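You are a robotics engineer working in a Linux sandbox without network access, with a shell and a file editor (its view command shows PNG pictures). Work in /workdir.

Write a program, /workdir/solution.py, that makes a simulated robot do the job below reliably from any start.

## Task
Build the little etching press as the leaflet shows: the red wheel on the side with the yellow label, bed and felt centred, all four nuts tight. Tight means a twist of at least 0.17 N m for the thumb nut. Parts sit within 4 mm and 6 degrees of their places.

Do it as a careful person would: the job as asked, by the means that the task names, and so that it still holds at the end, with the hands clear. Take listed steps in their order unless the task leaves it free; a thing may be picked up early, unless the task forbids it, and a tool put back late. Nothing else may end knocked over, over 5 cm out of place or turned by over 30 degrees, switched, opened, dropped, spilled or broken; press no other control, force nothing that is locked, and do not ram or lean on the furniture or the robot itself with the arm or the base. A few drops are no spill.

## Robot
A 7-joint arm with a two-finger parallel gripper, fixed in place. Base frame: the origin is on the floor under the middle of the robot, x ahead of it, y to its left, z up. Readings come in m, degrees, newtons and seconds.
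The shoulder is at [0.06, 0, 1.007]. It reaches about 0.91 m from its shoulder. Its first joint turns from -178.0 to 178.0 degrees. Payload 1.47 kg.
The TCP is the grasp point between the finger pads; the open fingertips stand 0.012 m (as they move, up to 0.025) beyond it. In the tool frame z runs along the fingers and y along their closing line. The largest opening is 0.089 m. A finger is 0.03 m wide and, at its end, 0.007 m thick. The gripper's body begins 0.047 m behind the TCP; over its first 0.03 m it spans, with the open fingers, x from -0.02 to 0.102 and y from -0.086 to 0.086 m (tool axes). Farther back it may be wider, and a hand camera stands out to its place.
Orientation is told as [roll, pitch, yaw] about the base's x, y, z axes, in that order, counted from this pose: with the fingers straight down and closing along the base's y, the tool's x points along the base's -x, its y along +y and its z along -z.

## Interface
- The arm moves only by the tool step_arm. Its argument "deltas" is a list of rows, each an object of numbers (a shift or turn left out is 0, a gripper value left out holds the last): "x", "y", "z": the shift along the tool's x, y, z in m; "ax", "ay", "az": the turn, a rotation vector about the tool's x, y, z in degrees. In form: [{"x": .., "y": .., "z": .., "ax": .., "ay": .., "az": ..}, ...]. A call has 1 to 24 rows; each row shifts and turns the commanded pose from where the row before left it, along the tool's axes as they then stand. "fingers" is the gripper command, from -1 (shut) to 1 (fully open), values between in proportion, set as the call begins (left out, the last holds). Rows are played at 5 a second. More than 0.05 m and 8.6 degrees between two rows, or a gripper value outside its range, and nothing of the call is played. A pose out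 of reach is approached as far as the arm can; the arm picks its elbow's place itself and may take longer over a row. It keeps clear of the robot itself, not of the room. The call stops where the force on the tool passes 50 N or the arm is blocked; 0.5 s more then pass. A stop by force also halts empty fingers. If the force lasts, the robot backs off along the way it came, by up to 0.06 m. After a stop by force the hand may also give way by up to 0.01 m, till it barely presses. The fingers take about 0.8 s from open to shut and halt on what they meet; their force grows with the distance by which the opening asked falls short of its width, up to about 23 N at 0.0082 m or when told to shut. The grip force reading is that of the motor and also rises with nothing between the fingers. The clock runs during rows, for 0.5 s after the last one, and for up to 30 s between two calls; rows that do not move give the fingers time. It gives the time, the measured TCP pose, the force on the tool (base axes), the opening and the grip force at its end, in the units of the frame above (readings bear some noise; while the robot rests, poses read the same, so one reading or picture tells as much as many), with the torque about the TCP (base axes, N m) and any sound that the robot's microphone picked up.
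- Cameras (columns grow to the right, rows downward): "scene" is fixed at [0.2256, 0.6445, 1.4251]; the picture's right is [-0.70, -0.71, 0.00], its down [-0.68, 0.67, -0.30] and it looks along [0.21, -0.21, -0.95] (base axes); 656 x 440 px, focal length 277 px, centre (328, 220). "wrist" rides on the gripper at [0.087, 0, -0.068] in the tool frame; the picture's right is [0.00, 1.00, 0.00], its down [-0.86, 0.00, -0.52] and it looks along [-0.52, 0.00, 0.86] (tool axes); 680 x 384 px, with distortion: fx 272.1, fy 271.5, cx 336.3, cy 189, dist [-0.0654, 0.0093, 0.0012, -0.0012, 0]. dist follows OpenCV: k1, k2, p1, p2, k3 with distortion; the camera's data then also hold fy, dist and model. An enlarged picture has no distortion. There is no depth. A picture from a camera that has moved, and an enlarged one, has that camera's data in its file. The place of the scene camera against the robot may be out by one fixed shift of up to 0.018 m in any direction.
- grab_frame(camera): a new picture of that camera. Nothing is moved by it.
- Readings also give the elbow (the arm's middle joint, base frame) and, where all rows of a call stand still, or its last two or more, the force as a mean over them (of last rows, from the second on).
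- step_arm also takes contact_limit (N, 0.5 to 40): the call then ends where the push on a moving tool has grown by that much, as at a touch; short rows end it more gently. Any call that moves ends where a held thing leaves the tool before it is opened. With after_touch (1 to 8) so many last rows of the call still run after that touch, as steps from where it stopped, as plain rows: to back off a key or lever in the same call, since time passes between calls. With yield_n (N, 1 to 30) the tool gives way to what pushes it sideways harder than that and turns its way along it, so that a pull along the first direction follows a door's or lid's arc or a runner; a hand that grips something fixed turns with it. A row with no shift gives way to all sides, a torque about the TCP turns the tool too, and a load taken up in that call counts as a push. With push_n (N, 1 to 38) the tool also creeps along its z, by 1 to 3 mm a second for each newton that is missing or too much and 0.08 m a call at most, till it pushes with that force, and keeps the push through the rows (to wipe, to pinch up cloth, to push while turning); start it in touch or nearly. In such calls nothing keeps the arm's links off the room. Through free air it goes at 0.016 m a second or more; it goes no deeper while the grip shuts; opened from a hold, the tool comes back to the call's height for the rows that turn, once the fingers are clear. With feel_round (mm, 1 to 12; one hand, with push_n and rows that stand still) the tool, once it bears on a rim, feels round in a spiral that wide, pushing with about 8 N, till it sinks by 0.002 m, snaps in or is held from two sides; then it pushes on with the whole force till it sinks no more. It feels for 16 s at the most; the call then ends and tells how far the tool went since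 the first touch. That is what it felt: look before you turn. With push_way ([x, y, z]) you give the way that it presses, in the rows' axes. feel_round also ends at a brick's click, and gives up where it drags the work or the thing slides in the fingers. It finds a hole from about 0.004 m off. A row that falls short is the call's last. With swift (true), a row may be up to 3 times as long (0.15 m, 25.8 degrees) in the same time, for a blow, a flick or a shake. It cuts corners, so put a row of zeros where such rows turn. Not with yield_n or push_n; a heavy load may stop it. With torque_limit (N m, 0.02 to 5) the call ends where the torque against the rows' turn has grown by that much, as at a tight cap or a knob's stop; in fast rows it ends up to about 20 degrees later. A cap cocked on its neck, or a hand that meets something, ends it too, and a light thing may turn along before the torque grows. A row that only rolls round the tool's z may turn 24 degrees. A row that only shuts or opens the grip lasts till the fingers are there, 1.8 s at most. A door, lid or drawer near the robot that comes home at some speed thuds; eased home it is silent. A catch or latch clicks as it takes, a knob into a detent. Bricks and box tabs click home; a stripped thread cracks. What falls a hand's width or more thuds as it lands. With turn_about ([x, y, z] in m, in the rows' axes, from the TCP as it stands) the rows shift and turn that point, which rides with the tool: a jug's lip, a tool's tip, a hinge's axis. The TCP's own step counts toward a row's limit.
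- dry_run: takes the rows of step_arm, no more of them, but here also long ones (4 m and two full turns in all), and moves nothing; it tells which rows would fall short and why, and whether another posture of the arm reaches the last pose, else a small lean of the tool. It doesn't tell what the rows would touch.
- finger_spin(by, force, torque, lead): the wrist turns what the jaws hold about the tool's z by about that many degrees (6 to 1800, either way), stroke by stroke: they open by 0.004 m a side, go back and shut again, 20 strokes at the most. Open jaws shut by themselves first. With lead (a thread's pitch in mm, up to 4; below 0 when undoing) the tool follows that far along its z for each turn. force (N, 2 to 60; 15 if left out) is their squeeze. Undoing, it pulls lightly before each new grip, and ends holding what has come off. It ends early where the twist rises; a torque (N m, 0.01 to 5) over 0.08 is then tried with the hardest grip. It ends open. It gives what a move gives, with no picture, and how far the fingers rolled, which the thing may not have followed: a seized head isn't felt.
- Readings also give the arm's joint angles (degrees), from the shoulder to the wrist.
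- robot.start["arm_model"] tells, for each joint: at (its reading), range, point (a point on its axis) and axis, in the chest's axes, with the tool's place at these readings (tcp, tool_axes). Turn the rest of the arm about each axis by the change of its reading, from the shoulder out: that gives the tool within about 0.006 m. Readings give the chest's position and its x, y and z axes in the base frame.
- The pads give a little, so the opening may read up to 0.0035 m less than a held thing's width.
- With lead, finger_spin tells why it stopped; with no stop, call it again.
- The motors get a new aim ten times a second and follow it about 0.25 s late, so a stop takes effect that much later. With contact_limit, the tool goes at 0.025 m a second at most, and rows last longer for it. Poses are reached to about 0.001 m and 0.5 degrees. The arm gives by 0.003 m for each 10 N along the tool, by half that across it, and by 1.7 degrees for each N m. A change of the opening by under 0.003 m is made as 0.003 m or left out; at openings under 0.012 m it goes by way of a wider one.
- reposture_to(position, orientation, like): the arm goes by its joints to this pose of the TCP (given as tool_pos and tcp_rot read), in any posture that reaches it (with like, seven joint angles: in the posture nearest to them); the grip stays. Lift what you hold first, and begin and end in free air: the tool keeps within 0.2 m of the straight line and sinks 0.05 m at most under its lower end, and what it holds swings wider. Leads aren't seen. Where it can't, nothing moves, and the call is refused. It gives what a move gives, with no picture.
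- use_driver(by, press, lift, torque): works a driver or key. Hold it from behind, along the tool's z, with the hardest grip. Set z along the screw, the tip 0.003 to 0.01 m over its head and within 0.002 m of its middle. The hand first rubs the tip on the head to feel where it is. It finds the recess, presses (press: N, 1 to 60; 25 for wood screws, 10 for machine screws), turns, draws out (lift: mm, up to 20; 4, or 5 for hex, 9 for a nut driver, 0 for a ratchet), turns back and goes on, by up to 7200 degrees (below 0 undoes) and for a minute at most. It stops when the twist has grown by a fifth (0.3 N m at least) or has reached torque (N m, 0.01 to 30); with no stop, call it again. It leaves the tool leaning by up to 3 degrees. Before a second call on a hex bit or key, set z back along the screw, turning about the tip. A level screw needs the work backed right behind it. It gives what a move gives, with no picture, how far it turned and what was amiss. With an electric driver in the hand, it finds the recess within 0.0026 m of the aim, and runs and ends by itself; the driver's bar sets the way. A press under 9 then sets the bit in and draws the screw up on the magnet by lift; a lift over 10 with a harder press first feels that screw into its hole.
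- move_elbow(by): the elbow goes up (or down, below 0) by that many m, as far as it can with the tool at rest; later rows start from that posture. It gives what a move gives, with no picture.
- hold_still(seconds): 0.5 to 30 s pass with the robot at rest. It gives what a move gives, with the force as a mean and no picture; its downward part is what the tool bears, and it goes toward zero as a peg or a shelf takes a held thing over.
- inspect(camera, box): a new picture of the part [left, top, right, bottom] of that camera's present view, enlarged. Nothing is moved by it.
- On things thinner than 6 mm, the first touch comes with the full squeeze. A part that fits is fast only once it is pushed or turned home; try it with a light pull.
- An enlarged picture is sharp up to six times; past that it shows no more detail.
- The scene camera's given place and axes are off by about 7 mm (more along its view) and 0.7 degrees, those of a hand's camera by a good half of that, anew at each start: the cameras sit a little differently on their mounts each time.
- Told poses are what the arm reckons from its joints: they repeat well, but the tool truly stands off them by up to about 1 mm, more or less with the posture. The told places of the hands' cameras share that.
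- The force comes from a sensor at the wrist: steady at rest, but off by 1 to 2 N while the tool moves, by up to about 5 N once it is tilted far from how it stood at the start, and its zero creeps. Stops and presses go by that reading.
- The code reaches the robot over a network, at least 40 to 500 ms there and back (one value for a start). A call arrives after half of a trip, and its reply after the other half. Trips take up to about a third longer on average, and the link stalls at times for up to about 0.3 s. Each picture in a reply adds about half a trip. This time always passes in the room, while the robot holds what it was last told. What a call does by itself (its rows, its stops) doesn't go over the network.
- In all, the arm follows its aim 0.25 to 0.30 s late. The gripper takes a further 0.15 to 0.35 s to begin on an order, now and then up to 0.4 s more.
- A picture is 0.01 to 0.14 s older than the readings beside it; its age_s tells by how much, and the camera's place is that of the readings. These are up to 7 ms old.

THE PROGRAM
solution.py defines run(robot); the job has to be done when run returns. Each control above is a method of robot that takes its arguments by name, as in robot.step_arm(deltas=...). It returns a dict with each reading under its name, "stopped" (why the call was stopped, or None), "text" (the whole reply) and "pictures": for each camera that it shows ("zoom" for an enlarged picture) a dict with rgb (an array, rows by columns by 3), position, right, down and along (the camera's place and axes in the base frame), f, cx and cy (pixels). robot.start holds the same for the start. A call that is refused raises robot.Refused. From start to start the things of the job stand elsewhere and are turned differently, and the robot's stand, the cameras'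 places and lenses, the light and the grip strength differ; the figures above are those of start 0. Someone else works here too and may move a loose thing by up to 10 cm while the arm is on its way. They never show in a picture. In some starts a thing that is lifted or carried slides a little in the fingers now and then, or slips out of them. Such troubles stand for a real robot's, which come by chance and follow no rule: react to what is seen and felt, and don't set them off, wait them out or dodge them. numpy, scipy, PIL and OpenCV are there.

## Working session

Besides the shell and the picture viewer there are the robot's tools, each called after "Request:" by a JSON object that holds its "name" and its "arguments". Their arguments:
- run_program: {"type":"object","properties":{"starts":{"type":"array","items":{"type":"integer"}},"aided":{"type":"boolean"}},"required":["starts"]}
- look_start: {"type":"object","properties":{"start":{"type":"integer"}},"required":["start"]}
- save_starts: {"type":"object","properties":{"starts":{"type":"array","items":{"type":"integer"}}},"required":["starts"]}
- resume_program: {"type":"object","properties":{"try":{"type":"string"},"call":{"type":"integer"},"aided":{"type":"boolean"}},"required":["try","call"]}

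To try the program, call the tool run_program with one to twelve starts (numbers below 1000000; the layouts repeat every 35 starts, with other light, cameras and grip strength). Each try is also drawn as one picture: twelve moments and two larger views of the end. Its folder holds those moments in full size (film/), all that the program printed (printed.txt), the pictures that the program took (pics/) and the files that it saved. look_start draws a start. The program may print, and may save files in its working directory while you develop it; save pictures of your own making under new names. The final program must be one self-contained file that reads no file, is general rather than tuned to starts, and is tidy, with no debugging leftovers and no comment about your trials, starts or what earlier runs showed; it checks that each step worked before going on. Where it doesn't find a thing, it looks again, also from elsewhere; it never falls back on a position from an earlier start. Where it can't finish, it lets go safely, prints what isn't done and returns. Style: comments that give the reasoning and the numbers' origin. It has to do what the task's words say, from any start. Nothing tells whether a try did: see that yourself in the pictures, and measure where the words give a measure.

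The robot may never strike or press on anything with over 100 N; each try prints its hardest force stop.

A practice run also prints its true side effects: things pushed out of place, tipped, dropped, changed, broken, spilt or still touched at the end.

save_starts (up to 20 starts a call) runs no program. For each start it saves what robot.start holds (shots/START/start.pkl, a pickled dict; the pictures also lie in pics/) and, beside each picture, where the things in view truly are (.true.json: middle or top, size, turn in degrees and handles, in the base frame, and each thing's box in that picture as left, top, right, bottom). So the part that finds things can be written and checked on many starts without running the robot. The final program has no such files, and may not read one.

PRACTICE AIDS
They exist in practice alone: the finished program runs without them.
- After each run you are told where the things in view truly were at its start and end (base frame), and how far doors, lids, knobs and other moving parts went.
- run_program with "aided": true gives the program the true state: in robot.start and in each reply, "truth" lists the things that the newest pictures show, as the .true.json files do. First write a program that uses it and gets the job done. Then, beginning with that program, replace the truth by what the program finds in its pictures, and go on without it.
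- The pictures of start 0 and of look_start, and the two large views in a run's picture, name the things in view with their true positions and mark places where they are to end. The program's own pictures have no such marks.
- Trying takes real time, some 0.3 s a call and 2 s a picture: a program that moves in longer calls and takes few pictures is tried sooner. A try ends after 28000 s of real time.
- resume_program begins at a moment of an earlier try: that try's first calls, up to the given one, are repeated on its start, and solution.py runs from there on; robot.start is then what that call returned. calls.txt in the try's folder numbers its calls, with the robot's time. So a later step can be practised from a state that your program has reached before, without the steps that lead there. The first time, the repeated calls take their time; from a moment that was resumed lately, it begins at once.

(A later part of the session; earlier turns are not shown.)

```bash
cd /workdir; ls; wc -l dev/*.py; cat build.sh; cat dev/rep.sh; ls tries 2>/dev/null | tail -20
```

```text
__pycache__
build.sh
dev
log.txt
m.png
m0.png
m1.png
m2.png
mont.py
pics
runs
shots
solution.py
start0
tab.py
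   275 dev/a_geom.py
   292 dev/b_view.py
    48 dev/base0.py
   130 dev/c_shapes.py
   234 dev/d_search.py
    46 dev/d_tcalib.py
   206 dev/e_arm.py
     4 dev/ed.py
   206 dev/f_world.py
   291 dev/g_scout.py
   253 dev/h_plan.py
   373 dev/i_fit.py
    10 dev/m_f11.py
    18 dev/m_frame.py
    20 dev/m_joint.py
    45 dev/m_joint2.py
    62 dev/m_joint3.py
    63 dev/m_joint4.py
    41 dev/m_parts.py
    52 dev/meas.py
    37 dev/sv.py
    17 dev/t1.py
    29 dev/t10.py
     8 dev/t11.py
    27 dev/t12.py
     9 dev/t13.py
    11 dev/t14.py
     9 dev/t15.py
     8 dev/t16.py
     8 dev/t17.py
     6 dev/t18.py
    16 dev/t19.py
    13 dev/t2.py
    12 dev/t20.py
    13 dev/t21.py
     8 dev/t22.py
    19 dev/t23.py
    10 dev/t24.py
    20 dev/t25.py
    32 dev/t26.py
     8 dev/t27.py
    14 dev/t28.py
    12 dev/t29.py
    10 dev/t3.py
    13 dev/t30.py
    15 dev/t31.py
    16 dev/t32.py
    23 dev/t4.py
    11 dev/t5.py
    23 dev/t6.py
    14 dev/t7.py
    16 dev/t8.py
    11 dev/t9.py
   137 dev/x_debug.py
    30 dev/x_drop.py
    22 dev/x_felt.py
    13 dev/x_noise.py
    86 dev/x_phys.py
    23 dev/x_rows.py
  3478 total
#!/bin/bash
# build.sh [extra files]: concatenates the modules into solution.py
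cd /workdir; cat $(ls dev/[a-l]_*.py) "$@" > solution.py; python3 -m py_compile solution.py
#!/bin/bash
# rep.sh RUN: short report of each start of a run
for d in /workdir/runs/$1_start*; do echo "## $(basename $d): $(tail -1 $d/log.txt) | $(tail -1 $d/printed.txt | cut -c1-150)"; grep -E "MISHAP|INJECT|CUT|FAILED|clear away|ABORT|Error|joints |SOUND|missing \['" $d/log.txt | cut -c1-150 | head -${2:-14}; done
```

```bash
cd /workdir; cat dev/g_scout.py
```

```text
# ---------------------------------------------------------------------------
# Finding things
# ---------------------------------------------------------------------------
# A shape at its true pose matches by 0.4 to 0.8, a paint spot or another part by less than 0.3.
FOUND = 0.33
# Large parts come first, since a small one of the same paint also fits a corner of them.
SEARCH_ORDER = (DRIVE,), (BED,), (FELT,), (ROLLER,), (YOKE,), (BLOCK,), (BEARING, NUT)
REACH = 910  # of the arm, from its shoulder
FRAME_BOX = box((-95, 95), (-46, 46), (0, STUD_Z))


class Scout:
    """Takes the wrist camera round, and keeps the world up to date."""

    def __init__(self, pilot):
        self.pilot, self.arm, self.world = pilot, pilot.arm, pilot.world
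        self.refuted = []  # finds that a close look did not bear out
        self.sought = None  # a shape that is needed, and that the usual search has not turned up

    def azimuth(self, point):
        return heading(point - self.arm.shoulder)

    def seen(self, view):
        """The view, with what the jaws hold marked as standing in its way."""
        view.blockers += self.pilot.bodies(view.tool)[1:]
        return view

    def usable(self, tools):
        """The strain of each of these viewpoints; inf where the hand would come near something."""
        tools = np.array(tools)
        strain = np.maximum(self.arm.strain(tools), self.arm.strain(shift(z=40) @ tools))
        return np.array([s if s < 1 and self.pilot.room(T, 25) > 24 else np.inf for s, T in zip(strain, tools)])

    def go_to_first(self, tools):
        """Go to the first of these viewpoints that is easy to reach, or else to the easiest.

        If none can be reached, they are all drawn toward a place where the arm is at ease.
        """
        tools, shoulder = np.array(tools), self.arm.shoulder
        easy = np.r_[shoulder[:2] + 430 * unit(tools[0, :2, 3] - shoulder[:2]), self.world.bench + 330]
        for _ in range(8):
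            strain = self.usable(tools)
            if strain.min() < 1:
                return self.pilot.travel(tools[np.maximum(strain, 0.7).argmin()])
            tools[:, :3, 3] += 0.2 * (easy - tools[:, :3, 3])
        raise Mishap("no viewpoint could be reached")

    def survey(self):
        """Find everything, beginning with no knowledge of the bench."""
        self.world.__init__()
        self.pilot.withdraw()
        self.find_leaflet(self.find_frame())
        views = self.bench_views()
        self.world.top = bench_top(views, self.world.fixtures[LEAFLET].pose, self.world.things())
        self.discover(views)
        self.find_boards(views)
        # A part that has not been found might stand in the hand's way.
        for _ in range(2):
            if any(self.world.missing(seat.shape) for seat in SEATS):
                self.update(self.bench_views(vary=1))

    def find_frame(self):
        """Look round from above for the green frame, then calibrate on it. Returns the wide views."""
        arm, world = self.arm, self.world
        centre, first = np.r_[arm.shoulder[:2], world.bench], self.azimuth(arm.tool[:3, 3])
        spots = box(*[np.arange(-850, 851, 12)] * 2, np.arange(-15, 86, 25))
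        spots = centre + spots[np.abs(np.hypot(*spots.T[:2]) - 550) < 300]
        for offset in (0, 45, -45, 90, -90, 135, -135):
            views = []
            for side in np.clip(first + offset, -140, 140) + np.array([-12, 12]):
                self.pilot.travel(arm.viewpoint(centre + apply(turn(Z, side), 540 * X), 500, side, 0))
                arm.wood = wood_tone(arm.picture(arm.lens[1], 1).rgb, arm.wood)
                views.append(arm.picture(arm.lens[1], 1))
            finds = [locate(FRAME, views, spot, tumbled=False) for spot in blobs(FRAME, views, spots, 3)]
            score, T = max(finds, key=lambda find: find[0], default=(0, None))
            if score > 0.27 and self.measure_frame(T, views):
                return views
        raise Mishap("the press frame was not found")

    def measure_frame(self, T, wide):
        """Look at the frame from three sides; calibrate the camera, and see which side has the label."""
        arm, middle, views, fingers = self.arm, apply(T, FRAME.middle), [], []
        for side, slant in ((100, 35), (0, 20), (-100, 35)):
            self.go_to_first([arm.viewpoint(middle, 420, self.azimuth(middle) + share * side, share * slant, 25)
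                              for share in (1, 0.8, 0.6, 0.4)])
            views.append(arm.picture_of(apply(T, FRAME_BOX), 1.2))
            wide.append(arm.picture(arm.lens[1], 1))
            fingers.append(arm.picture(arm.lens[2] * (0.5, 0.78), 1.9))
        arm.mount[:] = np.eye(4)
        # The dark fingers show best against the brightest ground.
        sight = find_fingers(arm.mount, max(fingers, key=lambda view: np.percentile(view.rgb[view.clear()], 25)))
        poses = scattered(FRAME, T[None], 2000, 10, 4, LEVEL)
        _, T = best_fit(FRAME, poses, [view.crop(middle, 150, 0.7) for view in views], 4, guesses=[T], ways=LEVEL)
        T = calibrate(arm.mount, T, views, [sight], (5, 4, 3, 3, 2, 2, 1.5, 1.5, 1, 1, 1))
        T = max((T, T @ turn(Z, 180)), key=lambda T: label_seen(T, views))
        score = match(FRAME, T, views)
        if score < FOUND or label_seen(T, views) < 0.2:
            return False
        self.world.fixtures[FRAME], self.world.bench = Thing(FRAME, T, score), T[2, 3]
        return True

    def find_leaflet(self, views):
        """The leaflet stands near the frame, and faces the robot more or less."""
        foot, steps = self.world.frame[:3, 3], np.arange(-240, 241, 16)
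        poses = np.vstack([pose(turn(Z, self.azimuth(foot) - 90 + a)[:3, :3], foot + box(steps, steps, [0]))
                           for a in range(-60, 61, 5)])
        crops = [crop for view in views if (crop := view.crop(foot, 900, 0.5))]
        score, T = best_fit(LEAFLET, poses, crops, 10, self.world.things(), ways=FLAT)
        if score < FOUND:
            raise Mishap("the leaflet was not found")
        self.world.fixtures[LEAFLET] = Thing(LEAFLET, T, score)

    def bench_views(self, vary=0):
        """Panoramas from a zigzag along the bench, so that each thing is seen with parallax both ways.

        With vary, the stations are moved at random, to see into what was hidden before.
        """
        leaflet, views = self.world.fixtures[LEAFLET].pose, []
        stations = [(apply(leaflet, (x + vary * RANDOM.uniform(-70, 70), -110, 0)), slant + vary * RANDOM.uniform(-15, 15))
                    for x, slant in ((-290, 22), (-95, -5), (95, 22), (290, -5))]
        if np.linalg.norm(stations[0][0] - self.arm.tool[:3, 3]) > np.linalg.norm(stations[-1][0] - self.arm.tool[:3, 3]):
            stations.reverse()
        for target, slant in stations:
            side = heading(leaflet[:3, 1]) + vary * RANDOM.uniform(-30, 30)
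            self.go_to_first([self.arm.viewpoint(target, 420, side, s)
                              for s in sorted(range(-20, 41, 3), key=lambda s: abs(s - slant))])
            views.append(self.seen(self.arm.panorama()))
        return views

    def views_round(self, spot, distance=290):
        """Panoramas of that spot on the bench from three sides."""
        target = np.r_[spot[:2], self.world.bench + 20]
        sides = self.azimuth(target) + RANDOM.uniform(-20, 20) + np.array([-90, 0, 90])
        views = []
        for side in sides:
            self.go_to_first([self.arm.viewpoint(target, distance + more, side + turned, slant)
                              for more in (0, 100) for turned in (0, 30, -30) for slant in (20, 8, -8)])
            views.append(self.seen(self.arm.panorama()))
        return views

    def find_boards(self, views):
        """The boards lie square to the leaflet, each under most of its parts."""
        world, leaflet, steps = self.world, self.world.fixtures[LEAFLET].pose, np.arange(-130, 131, 8)
        reliefs = [crop.relief() for view in views if (crop := view.crop(world.frame[:3, 3], 900, 1))]
        large = (DRIVE, ROLLER, BED, FELT)
        for board in (ROLLER_BOARD, FITTINGS_BOARD):
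            middles = [part.middle for part in world.parts if (part.shape in large) == (board is ROLLER_BOARD)]
            if not middles:
                raise Mishap(f"no part of the {board.name} was found")
            spots = np.r_[np.median(middles, 0)[:2], world.bench] + box(steps, steps, [0])
            poses = np.vstack([pose((turn(Z, a) @ leaflet)[:3, :3], spots) for a in (-4, 0, 4)])
            score, T = best_fit(board, poses, reliefs, 4, world.things(), ways=FLAT, colour=False)
            world.fixtures[board] = Thing(board, T, score)

    def discover(self, views):
        """Search the views for the parts that are missing.

        A fair match is taken only after more spots have been tried for a good one. A part
        that is sought in vain may lie on one of like colour, so those are searched last.
        """
        world, leaflet = self.world, self.world.fixtures[LEAFLET].pose
        (left, near, _), (right, far, _) = world.top.min(0), world.top.max(0)
        spots = np.vstack([apply(leaflet, box(np.arange(left, right, 4), np.arange(near, far, 4), (8, 16, 24, 34, 50))),
                           apply(world.frame, box(np.arange(-96, 97, 4), np.arange(-48, 49, 4), range(62, 125, 10)))])
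        spots = spots[np.linalg.norm(spots - self.arm.shoulder, axis=1) < REACH]
        within = [(world.top, leaflet), (FRAME_BOX * 1.2, world.frame)]
        for shapes in SEARCH_ORDER:
            tried, finds = [], []
            for enough, anywhere in [(0.48, False), (0.41, False), (FOUND, False)] + [(FOUND, True)] * (self.sought in shapes):
                if not (wanted := [shape for shape in shapes if world.missing(shape) > 0]):
                    break
                count = sum(map(world.missing, wanted)) + (8 if anywhere else 2)
                known = [world.fixtures[LEAFLET]] if anywhere else world.things()
                seeds = [seed for seed in blobs(wanted[0], views, spots, count + len(tried), known, within)
                         if all(np.linalg.norm(seed - old) > 6 for old in tried)][:count]
                tried += seeds
                for seed, shape in itertools.product(seeds, wanted):
                    score, T = locate(shape, views, seed, world.things())
                    finds.append(Thing(shape, T, score))
                for find in sorted(finds, key=lambda find: -find.score):
                    if find.score > enough and world.missing(find.shape) > 0 and self.plausible(find):
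                        world.parts.append(find)

    def plausible(self, find):
        """A new find lies on the bench, is no known thing over again, and has not been refuted."""
        points = apply(find.pose, find.shape.cloud)
        shared = [(other.shape.distance(apply(inv(other.pose), points), 2) < 1.5).mean() for other in self.world.parts]
        twice = any(np.linalg.norm(other.middle - find.middle) < 0.8 * min(other.shape.radius, find.shape.radius)
                    for other in self.world.parts + self.refuted if other.shape.paints == find.shape.paints)
        return self.world.on_bench(*find) and max(shared, default=0) < 0.6 and not twice

    def update(self, views):
        """Bring the frame and the loose parts up to date from new panoramas."""
        world = self.world
        if not self.follow_frame(views):
            self.refind_frame(views)
        for part in world.loose():
            crops, others = cropped(part.shape, views, part.middle), world.things(part)
            if any(view.shows(apply(part.pose, part.shape.cloud), others).mean() > 0.5 for view in crops):
                T = fit(part.shape, part.pose, crops, (2, 1.5, 1, 1), others)
                if match(part.shape, T, crops, others) < 0.8 * FOUND:
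                    world.parts.remove(part)
        self.discover(views)

    def follow_frame(self, views):
        """Follow a small shift of the frame. False if the views show that it is not where it was."""
        world = self.world
        others = world.things(world.fixtures[FRAME])
        if sum(len(shown_edges(FRAME, world.frame, view, others)) for view in views) < 200:
            return True
        T = fit(FRAME, world.frame, views, (3, 2, 1.5, 1, 0.7, 0.7), others, stiffness([3, 3, 0.05, 0.01, 0.01, 2]))
        if agreement(FRAME, T, views, others) < 0.25:
            return False
        world.move_frame(T)
        return True

    def refind_frame(self, views):
        """Search for the frame up to 12 cm from where it was."""
        world = self.world
        poses = scattered(FRAME, world.frame[None], 20000, 70, 30, FLAT)
        crops = [crop for view in views if (crop := view.crop(world.frame[:3, 3], 220, 1.5))]
        score, T = best_fit(FRAME, poses, crops, 4, guesses=[world.frame], ways=FLAT)
        if score > 0.2:
            world.move_frame(max((T, T @ turn(Z, 180)), key=lambda T: label_seen(T, crops)))

    def best_viewpoints(self, part):
        """The two viewpoints that together tell most of the part's pose, the nearer one first."""
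        arm, shape = self.arm, part.shape
        for distance in 160 + 1.3 * shape.radius + np.array([0, 80, 160]):
            tools = np.array([arm.viewpoint(part.middle, distance, side, slant)
                              for side in np.arange(0, 360, 24) + RANDOM.uniform(0, 24) for slant in (8, 25, 42)])
            strain = self.usable(tools)
            tools, strain = tools[strain < 1], strain[strain < 1]
            if len(tools) >= 8:
                break
        if len(tools) < 2:
            if not part.seat:
                self.refute(part)
            raise Mishap(f"the {shape.name} lies out of reach")
        others = self.world.things(part)
        H = np.array([information(shape, part.pose, (T @ arm.camera)[:3, 3], others) for T in tools])
        # A quarter turn of the wrist is thought worth half as much knowledge of one coordinate.
        rolls = arm.solve(tools)[:, 6]
        effort = np.abs(rolls[:, None] - arm.joints[6]) + np.abs(rolls[:, None] - rolls)
        merit = np.linalg.slogdet(H[:, None] + H + 100 * FREE)[1] - effort / 200 - 2 * (strain[:, None] ** 2 + strain ** 2)
        np.fill_diagonal(merit, -np.inf)
        return tools[list(np.unravel_index(merit.argmax(), merit.shape))]

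    def close_views(self, part):
        """Two close views of the part's place. Where the frame is near, that is followed as well."""
        arm, world, shape = self.arm, self.world, part.shape
        close, wide = [], []
        for tool in self.best_viewpoints(part):
            self.pilot.travel(tool)
            close.append(arm.picture_of(apply(part.pose, box(*zip(shape.low - 10, shape.high + 10))), 1.1))
            if (np.abs(apply(inv(world.frame), part.middle)[:2]) < (95, 50)).all():
                wide.append(arm.picture_of(apply(world.frame, FRAME_BOX), 1))
        if not self.follow_frame(wide):
            raise Mishap("the frame has moved", world.frame[:3, 3])
        return close

    def refute(self, part):
        self.world.parts.remove(part)
        self.refuted.append(part)

    def examine(self, part):
        """Measure a loose part's pose from close by."""
        shape, views, others = part.shape, self.close_views(part), self.world.things(part)
        score, T = locate(shape, views, apply(part.pose, telling_patch(shape)[0]), others, [part.pose])
        if score < FOUND or not self.world.on_bench(shape, T):
            self.refute(part)
            raise Mishap(f"the {shape.name} is not where it was", part.middle)
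        # Upside down a part may have much the same outline, so that is given a fair try.
        upset = fit(shape, T @ about(shape.middle, turn(X, 180)), views, (1, 0.7, 0.5, 0.4), others)
        part.pose, part.score = max((T, upset), key=lambda T: match(shape, T, views, others, 0.25)), score

    def follow_slabs(self, slabs):
        """See where the bed and the felt now lie in the frame. They can only have slid.

        The felt's end is easily mistaken for the bed's, 30 mm on, so the longer
        a slide is, the better it has to fit.
        """
        views = self.close_views(slabs[0])
        for slab in slabs:
            shape, local, others = slab.shape, inv(self.world.frame) @ slab.pose, self.world.things(slab)
            flat = self.world.frame @ shift(*local[:2, 3]) @ slab.seat.pose @ turn(Z, heading(local[:3, 0]))
            finds = [best_fit(shape, scattered(shape, (flat @ shift(x))[None], 500, 3, 3, FLAT), views, 1.5, others,
                              [flat], FLAT) for x in range(-24, 25, 12)]
            slab.pose = max(finds, key=lambda find: find[0] * (1 - gap(find[1], flat)[0] / 100))[1]
```

```bash
cd /workdir; cat dev/i_fit.py
```

```text
# ---------------------------------------------------------------------------
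# Taking, placing and screwing
# ---------------------------------------------------------------------------
TOUCH, FIRM = 3.5, 8  # N: above the 2 N by which a moving tool's reading errs; well under what the pads hold
THREAD, PITCH = 6, 1.0  # mm from where a nut meets its thread to where it sits; the pitch of M6


class Fitter:
    """Carries out Moves, by sight as far as it goes and then by touch."""

    def __init__(self, scout, planner):
        self.scout, self.planner = scout, planner
        self.pilot, self.arm, self.world = scout.pilot, scout.arm, scout.world

    def grip(self, part, move):
        """Shut the jaws on the part. It is looked at once more on the way, since it may have been moved."""
        arm, world, shape = self.arm, self.world, part.shape
        arm.fingers(move.width + PLAY)
        self.pilot.travel(move.start @ move.grasp @ shift(z=-APPROACH))
        view, others = arm.picture_of(apply(move.start, shape.corners), 1.4), world.things(part)
        # One view leaves the height open, so that is kept as it was measured.
        T = fit(shape, move.start, [view], (2, 1.5, 1, 0.7, 0.5), others, stiffness([1, 1, 0.05, 0.02, 0.02, 1]))
        if len(shown_edges(shape, T, view, others)) > 30 and match(shape, T, [view], others) < 0.4 * part.score:
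            raise Mishap(f"the {shape.name} has been moved", part.middle)
        tool = T @ move.grasp
        arm.play([tool @ shift(z=5 - APPROACH)], stride=10, settle=0)
        # Felt on a flat top gives the pads hardly a millimetre, so there they go on till they touch.
        beyond = 1.5 * (shape is FELT and world.room(hand(move.width), tool, 2, part) < 1.5)
        if arm.play([tool @ shift(z=-10)], stride=4, settle=0, contact_limit=TOUCH + 1):
            arm.play([tool @ shift(z=beyond)], stride=1.5, contact_limit=TOUCH)
        short = (inv(arm.tool) @ tool)[2, 3]
        if short > 2.5:
            world.blocked.append(tool)
            raise Mishap(f"the fingers met something beside the {shape.name}", part.middle)
        if arm.stopped:  # the fingertips reach farther as they shut
            arm.play([arm.aim @ shift(z=fingertip(move.width + PLAY) - fingertip(move.width) - 0.4)], settle=0)
        arm.fingers(move.width - 9)
        if not -3.5 < arm.opening - move.width < 1.5:
            arm.fingers(max(arm.opening, move.width) + PLAY)
            raise Mishap(f"the jaws did not get the {shape.name}", part.middle)
        world.parts.remove(part)
        world.load, part.width = part, move.width
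        part.pose = shift(z=(inv(arm.tool) @ tool)[2, 3]) @ inv(move.grasp)

    def lift(self):
        """Take the load straight up till it is clear of what is round it."""
        arm = self.arm
        if not arm.play([self.pilot.hover(shift(z=12) @ arm.aim, 6)], stride=4, contact_limit=15):
            self.pilot.check_load()
            raise Mishap(f"the {self.world.load.shape.name} is caught on something", arm.tool[:3, 3])

    def look_at_load(self, goal, sure):
        """See how the load now sits in the jaws; return the goal as the same picture shows it.

        From one side, a shift along the line of sight hardly shows. So unless there is
        reason for doubt, the part is taken to have slid along the fingers, if at all.
        """
        arm, world, part = self.arm, self.world, self.world.load
        shape, frame = part.shape, world.frame
        corners = apply(arm.tool @ part.pose, box(*zip(shape.low - 6, shape.high + 6)))
        seated = np.abs(apply(inv(frame), goal[:3, 3])[:2]).max() < 45
        if seated:
            y = apply(inv(frame), goal[:3, 3])[1]
            corners = np.vstack([corners, apply(frame, box((-38, 38), (y - 10, y + 10), (80, STUD_Z)))])
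        view = arm.picture_of(corners, 1.1)
        view.blockers = [(hand(part.width, False), view.tool)]
        others, expected = world.things(), view.tool @ part.pose

        def refined(T, across):
            T = fit(shape, T, [view], (1.5, 1, 0.7, 0.5, 0.4), others, stiffness([across, 0.1, 2, 0.5, 4, 0.2], view.tool))
            return match(shape, T, [view], others), T

        score, T = refined(expected, 0.15 if sure else 1)
        poses = scattered(shape, expected[None], 1500, 4, np.degrees(4 / shape.radius) + 3, PINCHED, view.tool)
        slid = refined(best_fit(shape, poses, [view], 1.5, others, ways=PINCHED, axes=view.tool)[1], 1)
        if slid[0] > 1.15 * score + 0.03:
            score, T = slid
        part.pose, part.score = inv(view.tool) @ T, score
        if not seated:
            return goal
        others = world.things(world.fixtures[FRAME]) + [(shape, T)]
        seen = fit(FRAME, frame, [view], (1.5, 1, 0.7, 0.5), others, stiffness([0.5, 0.5, 0.02, 0.01, 0.01, 0.2]))
        if len(shown_edges(FRAME, seen, view, others)) > 100 and agreement(FRAME, seen, [view], others) < 0.15:
            raise Mishap("the frame has moved", frame[:3, 3])
        return seen @ inv(frame) @ goal

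    def lower(self, tool, beyond):
        """Go straight down to that pose, or up to beyond mm past it. Returns by how many mm it fell short.

        After a touch the hand feels its way in small steps, giving way to what pushes
        it aside, so that a chamfer can lead the part in without force.
        """
        arm = self.arm
        arm.pause()
        force, moment, feeling = arm.force, arm.moment, 0
        for _ in range(40):
            left, push = arm.tool[2, 3] - tool[2, 3], arm.force - force
            if not feeling:
                if arm.play([shift(z=tool[2, 3] - beyond - arm.aim[2, 3]) @ arm.aim], stride=1.5, contact_limit=TOUCH):
                    break
                feeling = 3
            elif left < 0.7 or push[2] > FIRM:
                break
            else:
                # The arm gives by 0.15 mm for each N across the tool, and by 1.7 degrees for each N m.
                aside = np.clip(0.2 * push[:2], -0.7, 0.7) * (np.hypot(*push[:2]) > 0.8)
                twist = np.radians(np.clip(2.5 * (arm.moment - moment)[2], -0.5, 0.5))
                arm.play([nudged(arm.aim, np.r_[aside, -0.8, 0, 0, twist])], settle=3, contact_limit=2 * FIRM)
                feeling = 3 if (arm.force - force)[2] > 1.5 else feeling - 1
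            self.pilot.check_load()
        left, push = arm.tool[2, 3] - tool[2, 3], arm.force - force
        if push[2] > 3:  # ease off, so that nothing springs when the jaws open
            arm.play([shift(*0.15 * push[:2], 0.3 * (push[2] - 1.5)) @ arm.aim])
        return left

    def place(self, move, seat=None):
        """Bring the load to the move's goal, and lower it there. False if that did not work out."""
        arm, part = self.arm, self.world.load
        above, drop = (THREAD if seat and seat.shape is NUT else 0), (seat.drop if seat else 6)
        for attempt, aside in enumerate((0, 0, 1.2, -1.2)):
            self.pilot.travel(self.pilot.hover(shift(z=above) @ move.goal @ inv(part.pose), 5))
            goal = self.look_at_load(move.goal, attempt == 0)
            if part.score < FOUND:
                return False
            tool = shift(z=above) @ goal @ inv(part.pose)
            if above:
                # The wrist has to spin the nut about its own axis, so it must stand upright.
                if angle(tool[:3, 2], -Z) > 5 or np.abs(part.pose[:2, 3]).max() > 3:
                    return False
                tool = about(goal[:3, 3] + above * Z, aligning(tool[:3, 2], -Z)) @ tool
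            cost, lift = self.planner.release(tool, part.width, None, drop) if not above else (0, 0)
            if np.isinf(cost + self.arm.strain(tool[None])[0]):
                return False
            tool = shift(*aside * unit(np.cross(tool[:3, 1], Z))[:2], lift) @ tool
            self.pilot.go([shift(z=max(0, arm.aim[2, 3] - tool[2, 3])) @ tool], 4)
            start = arm.aim
            if self.lower(tool, 0 if lift else 1.5) < (1.2 if above else 2.5):
                return True
            arm.play([shift(z=start[2, 3] - arm.aim[2, 3]) @ arm.aim], stride=4, contact_limit=15)
            self.pilot.check_load()
        return False

    def let_go(self, rest=None):
        """Open the jaws and draw back. The part should then settle into the pose rest."""
        arm, world, part = self.arm, self.world, self.world.load
        part.pose = arm.tool @ part.pose if rest is None else rest
        world.parts.append(part)
        world.load = None
        arm.fingers(part.width + PLAY)
        self.pilot.withdraw()

    def unload(self):
        """Put the load down in the roomiest place by touch alone, however it may hang in the jaws."""
        arm, world, part = self.arm, self.world, self.world.load
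        spot, high = next(self.planner.free_spots(part, -np.inf)), world.bench + STUD_Z + 2 * part.shape.radius + 30
        arm.play([shift(z=max(0, high - arm.aim[2, 3])) @ arm.aim], stride=4, contact_limit=15)
        upright = pose((aligning(arm.aim[:3, 2], -Z) @ arm.aim)[:3, :3], (*spot[:2], high))
        self.scout.go_to_first([upright @ turn(Z, roll) for roll in (0, 60, -60, 120, -120, 180)])
        self.lower(shift(z=spot[2] + fingertip(part.width) + 1 - arm.aim[2, 3]) @ arm.aim, 0)
        self.let_go()
        world.parts.remove(part)

    def wind_back(self, goal):
        """Put the open jaws back over the nut's stud, since they creep as they work, and roll them back."""
        arm = self.arm
        tool = about(arm.tool[:3, 3], aligning(arm.tool[:3, 2], -Z)) @ arm.tool
        tool[:3, 3] = *goal[:2, 3], max(tool[2, 3], (goal @ inv(self.world.load.pose))[2, 3] + 1.5)
        rolls = np.linspace(0, WOUND_BACK - arm.joints[6], 4)
        arm.play([tool @ turn(Z, roll) for roll in rolls], stride=2, contact_limit=FIRM)

    def screw(self, seat, threaded):
        """Run the nut down its stud and tighten it.

        One turn lets the thread take; five more, which need two calls, bring the nut down.
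        Weak pads slide at little over 0.2 N m, and that is not felt as a stop. So the twist
        asked for comes down toward the 0.17 that counts as tight, and a last short stroke
        adds what margin the pads allow.
        """
        arm, nut, goal = self.arm, self.world.load, self.world.frame @ seat.pose
        if threaded:
            arm.fingers(nut.width + PLAY)
        else:
            arm.spin(by=360, force=15, torque=0.2, lead=PITCH)
        for force, twist in ((60 if threaded else 15, 0.2), (60, 0.2), (60, 0.185), (60, 0.175)):
            if not arm.stopped:
                self.wind_back(goal)
                arm.spin(by=1800, force=force, torque=twist, lead=PITCH)
        nut.tight = "rose to the torque asked for" in arm.stopped
        if nut.tight:
            arm.spin(by=30, force=60, torque=0.25, lead=PITCH)
        self.let_go(goal if nut.tight else shift(z=3) @ goal)


# ---------------------------------------------------------------------------
# The job
# ---------------------------------------------------------------------------
class Builder:
    def __init__(self, robot):
        self.arm, self.world = Arm(robot), World()
        self.pilot = Pilot(self.arm, self.world)
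        self.scout, self.planner = Scout(self.pilot), Planner(self.arm, self.world)
        self.fitter = Fitter(self.scout, self.planner)
        self.tries = collections.Counter()
        self.doubt = False  # whether the bed or the felt may have been shifted since they were last seen
        self.faults = set()

    def open_seats(self):
        return [seat for seat in SEATS if not any(part.seat is seat for part in self.world.parts)]

    def sits(self, part, seat, share):
        """Whether the part is in its place, using that share of the 4 mm and 6 degrees allowed."""
        distance, degrees = part.offset(self.world.frame @ seat.pose)
        return distance < 4 * share and degrees < 6 * share and (part.tight or part.shape is not NUT)

    def set_down(self):
        """Put the load down out of the way."""
        part = self.world.load
        move = part.score >= FOUND and self.planner.aside(part)
        if move and self.fitter.place(move):
            return self.fitter.let_go(levelled(part.shape, move.goal))
        self.doubt = True
        self.fitter.unload()
        raise Mishap(f"the {part.shape.name} had to be put down by touch")

    def take(self, part, move):
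        self.fitter.grip(part, move)
        self.fitter.lift()

    def clear_away(self, part, depth=0):
        """Move the part to where it is easy to take; or first move what is in its way."""
        other = self.world.over(*part, part)
        if not other and (move := self.planner.aside(part)):
            self.take(part, move)
            if self.fitter.place(move):
                self.fitter.let_go(levelled(part.shape, move.goal))
            else:
                self.set_down()
            return
        near = [other] if other else [p for p in self.world.loose(part) if clearance(*part, [p], 40) < 40]
        if not near or depth > (4 if other else 1):
            raise Mishap(f"no way was found to take the {part.shape.name}", part.middle)
        other = min(near, key=lambda p: clearance(*part, [p], 40) + 20 * p.tries)
        other.tries += 1
        self.scout.examine(other)
        self.clear_away(other, depth + 1)

    def advance(self, seat):
        """Do the next thing toward filling the seat."""
        world, scout = self.world, self.scout
        goal = world.frame @ seat.pose
        parts = [part for part in world.loose() if part.shape is seat.shape]
        if not parts:
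            if self.tries[seat] % 3 == 0:  # what a poor view has refuted gets another chance
                scout.refuted.clear()
            scout.sought = seat.shape
            raise Mishap(f"a {seat.shape.name} is missing", world.frame[:3, 3] if self.tries[seat] % 3 == 2 else None)
        part = min(parts, key=lambda p: (p.offset(goal)[0] > 12) * (1000 + 100 * p.tries) + p.offset(goal)[0])
        scout.examine(part)
        # At first the part has to be well inside what is allowed, since the measure may be 1 mm off.
        if self.sits(part, seat, min(0.6 + 0.04 * part.tries, 0.9)):
            part.seat = seat
            self.doubt = seat.shape is ROLLER or seat is SEATS[-1]
            return
        part.tries += 1
        if part.tries % 5 == 0:
            scout.refute(part)
            raise Mishap(f"what was taken for the {part.shape.name} may be something else")
        goal = world.frame @ seat.pose
        if stray := world.over(seat.shape, goal, part):
            scout.examine(stray)
            return self.clear_away(stray)
        move = None if world.over(*part, part) else self.planner.to_seat(part, seat)
        if not move:
            if other := self.planner.hindrance(part, seat):
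                other.tries += 1
                scout.examine(other)
            return self.clear_away(other or part)
        self.fitter.grip(part, move)
        x, y, z = apply(inv(goal), move.start[:3, 3])
        threaded = seat.shape is NUT and np.hypot(x, y) < 2 and z < THREAD + 1
        if not threaded:
            self.fitter.lift()
            if not self.fitter.place(move, seat):
                self.set_down()
                raise Mishap(f"the {part.shape.name} would not go in", goal[:3, 3])
        if seat.shape is NUT:
            self.fitter.screw(seat, threaded)
        else:
            self.fitter.let_go(move.goal)

    def recheck(self):
        """Look whether the bed and the felt, which lie loose, are still centred.

        If one is not, it has to be done again, with all that lies on it.
        """
        seated = sorted((part for part in self.world.parts if part.seat), key=lambda part: SEATS.index(part.seat))
        slabs = [part for part in seated if part.shape in (BED, FELT)]
        if slabs:
            self.scout.follow_slabs(slabs)
        shifted = next((slab for slab in slabs if not self.sits(slab, slab.seat, 0.9)), None)
        if shifted and any(part.tight for part in seated):
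            self.faults.add(f"centring the {shifted.shape.name}")
        elif shifted:
            for part in seated[seated.index(shifted):]:
                part.seat = None
        self.doubt = False

    def recover(self, mishap):
        """Free the hand, and look again where things went wrong, or everywhere."""
        world, scout = self.world, self.scout
        with contextlib.suppress(Mishap):
            self.pilot.check_load()
        if world.load:
            self.arm.play([self.pilot.hover(self.arm.aim, 12)], stride=4, contact_limit=15)
        else:
            self.pilot.withdraw()
        if FITTINGS_BOARD not in world.fixtures:
            return scout.survey()
        if mishap.spot is None:
            scout.update(scout.bench_views(vary=1))
        else:
            scout.update(scout.views_round(mishap.spot))
            self.doubt |= bool(np.linalg.norm((mishap.spot - world.frame[:3, 3])[:2]) < 140)
        if world.load:
            self.set_down()

    def build(self):
        """Fill the seats in their order, giving each up to 20 tries."""
        mishap = None
        while (seats := self.open_seats()) or self.doubt:
            seat = seats[0] if seats else None
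            self.tries[seat] += 1
            if self.tries[seat] > 20:
                return
            try:
                if mishap:
                    self.recover(mishap)
                elif FITTINGS_BOARD not in self.world.fixtures:
                    self.scout.survey()
                mishap = None
                if self.doubt:
                    self.recheck()
                if seats := self.open_seats():
                    self.advance(seats[0])
            except Exception as error:  # a sum that fails on an odd picture is a reason to look again, too
                mishap = error if isinstance(error, Mishap) else Mishap(repr(error))
                print(f"Looking again: {mishap}.")

    def finish(self):
        """Leave the hand empty and well clear."""
        arm, world = self.arm, self.world
        with contextlib.suppress(Mishap):
            if world.load:
                self.set_down()
        with contextlib.suppress(Mishap):
            if world.load:  # then it goes down on whatever lies under the hand
                self.fitter.lower(shift(z=world.bench - arm.aim[2, 3]) @ arm.aim, 0)
                self.fitter.let_go()
        with contextlib.suppress(Mishap):
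            self.pilot.withdraw()
            arm.play([self.pilot.lifted(arm.aim, STUD_Z + 50)], stride=10, contact_limit=FIRM)


def run(robot):
    builder = Builder(robot)
    try:
        builder.build()
    finally:
        builder.finish()
    left = [f"fitting a {seat.shape.name}" for seat in builder.open_seats()] + sorted(builder.faults)
    print("Not done: " + ", ".join(left) + "." if left else "The press is built.")
```

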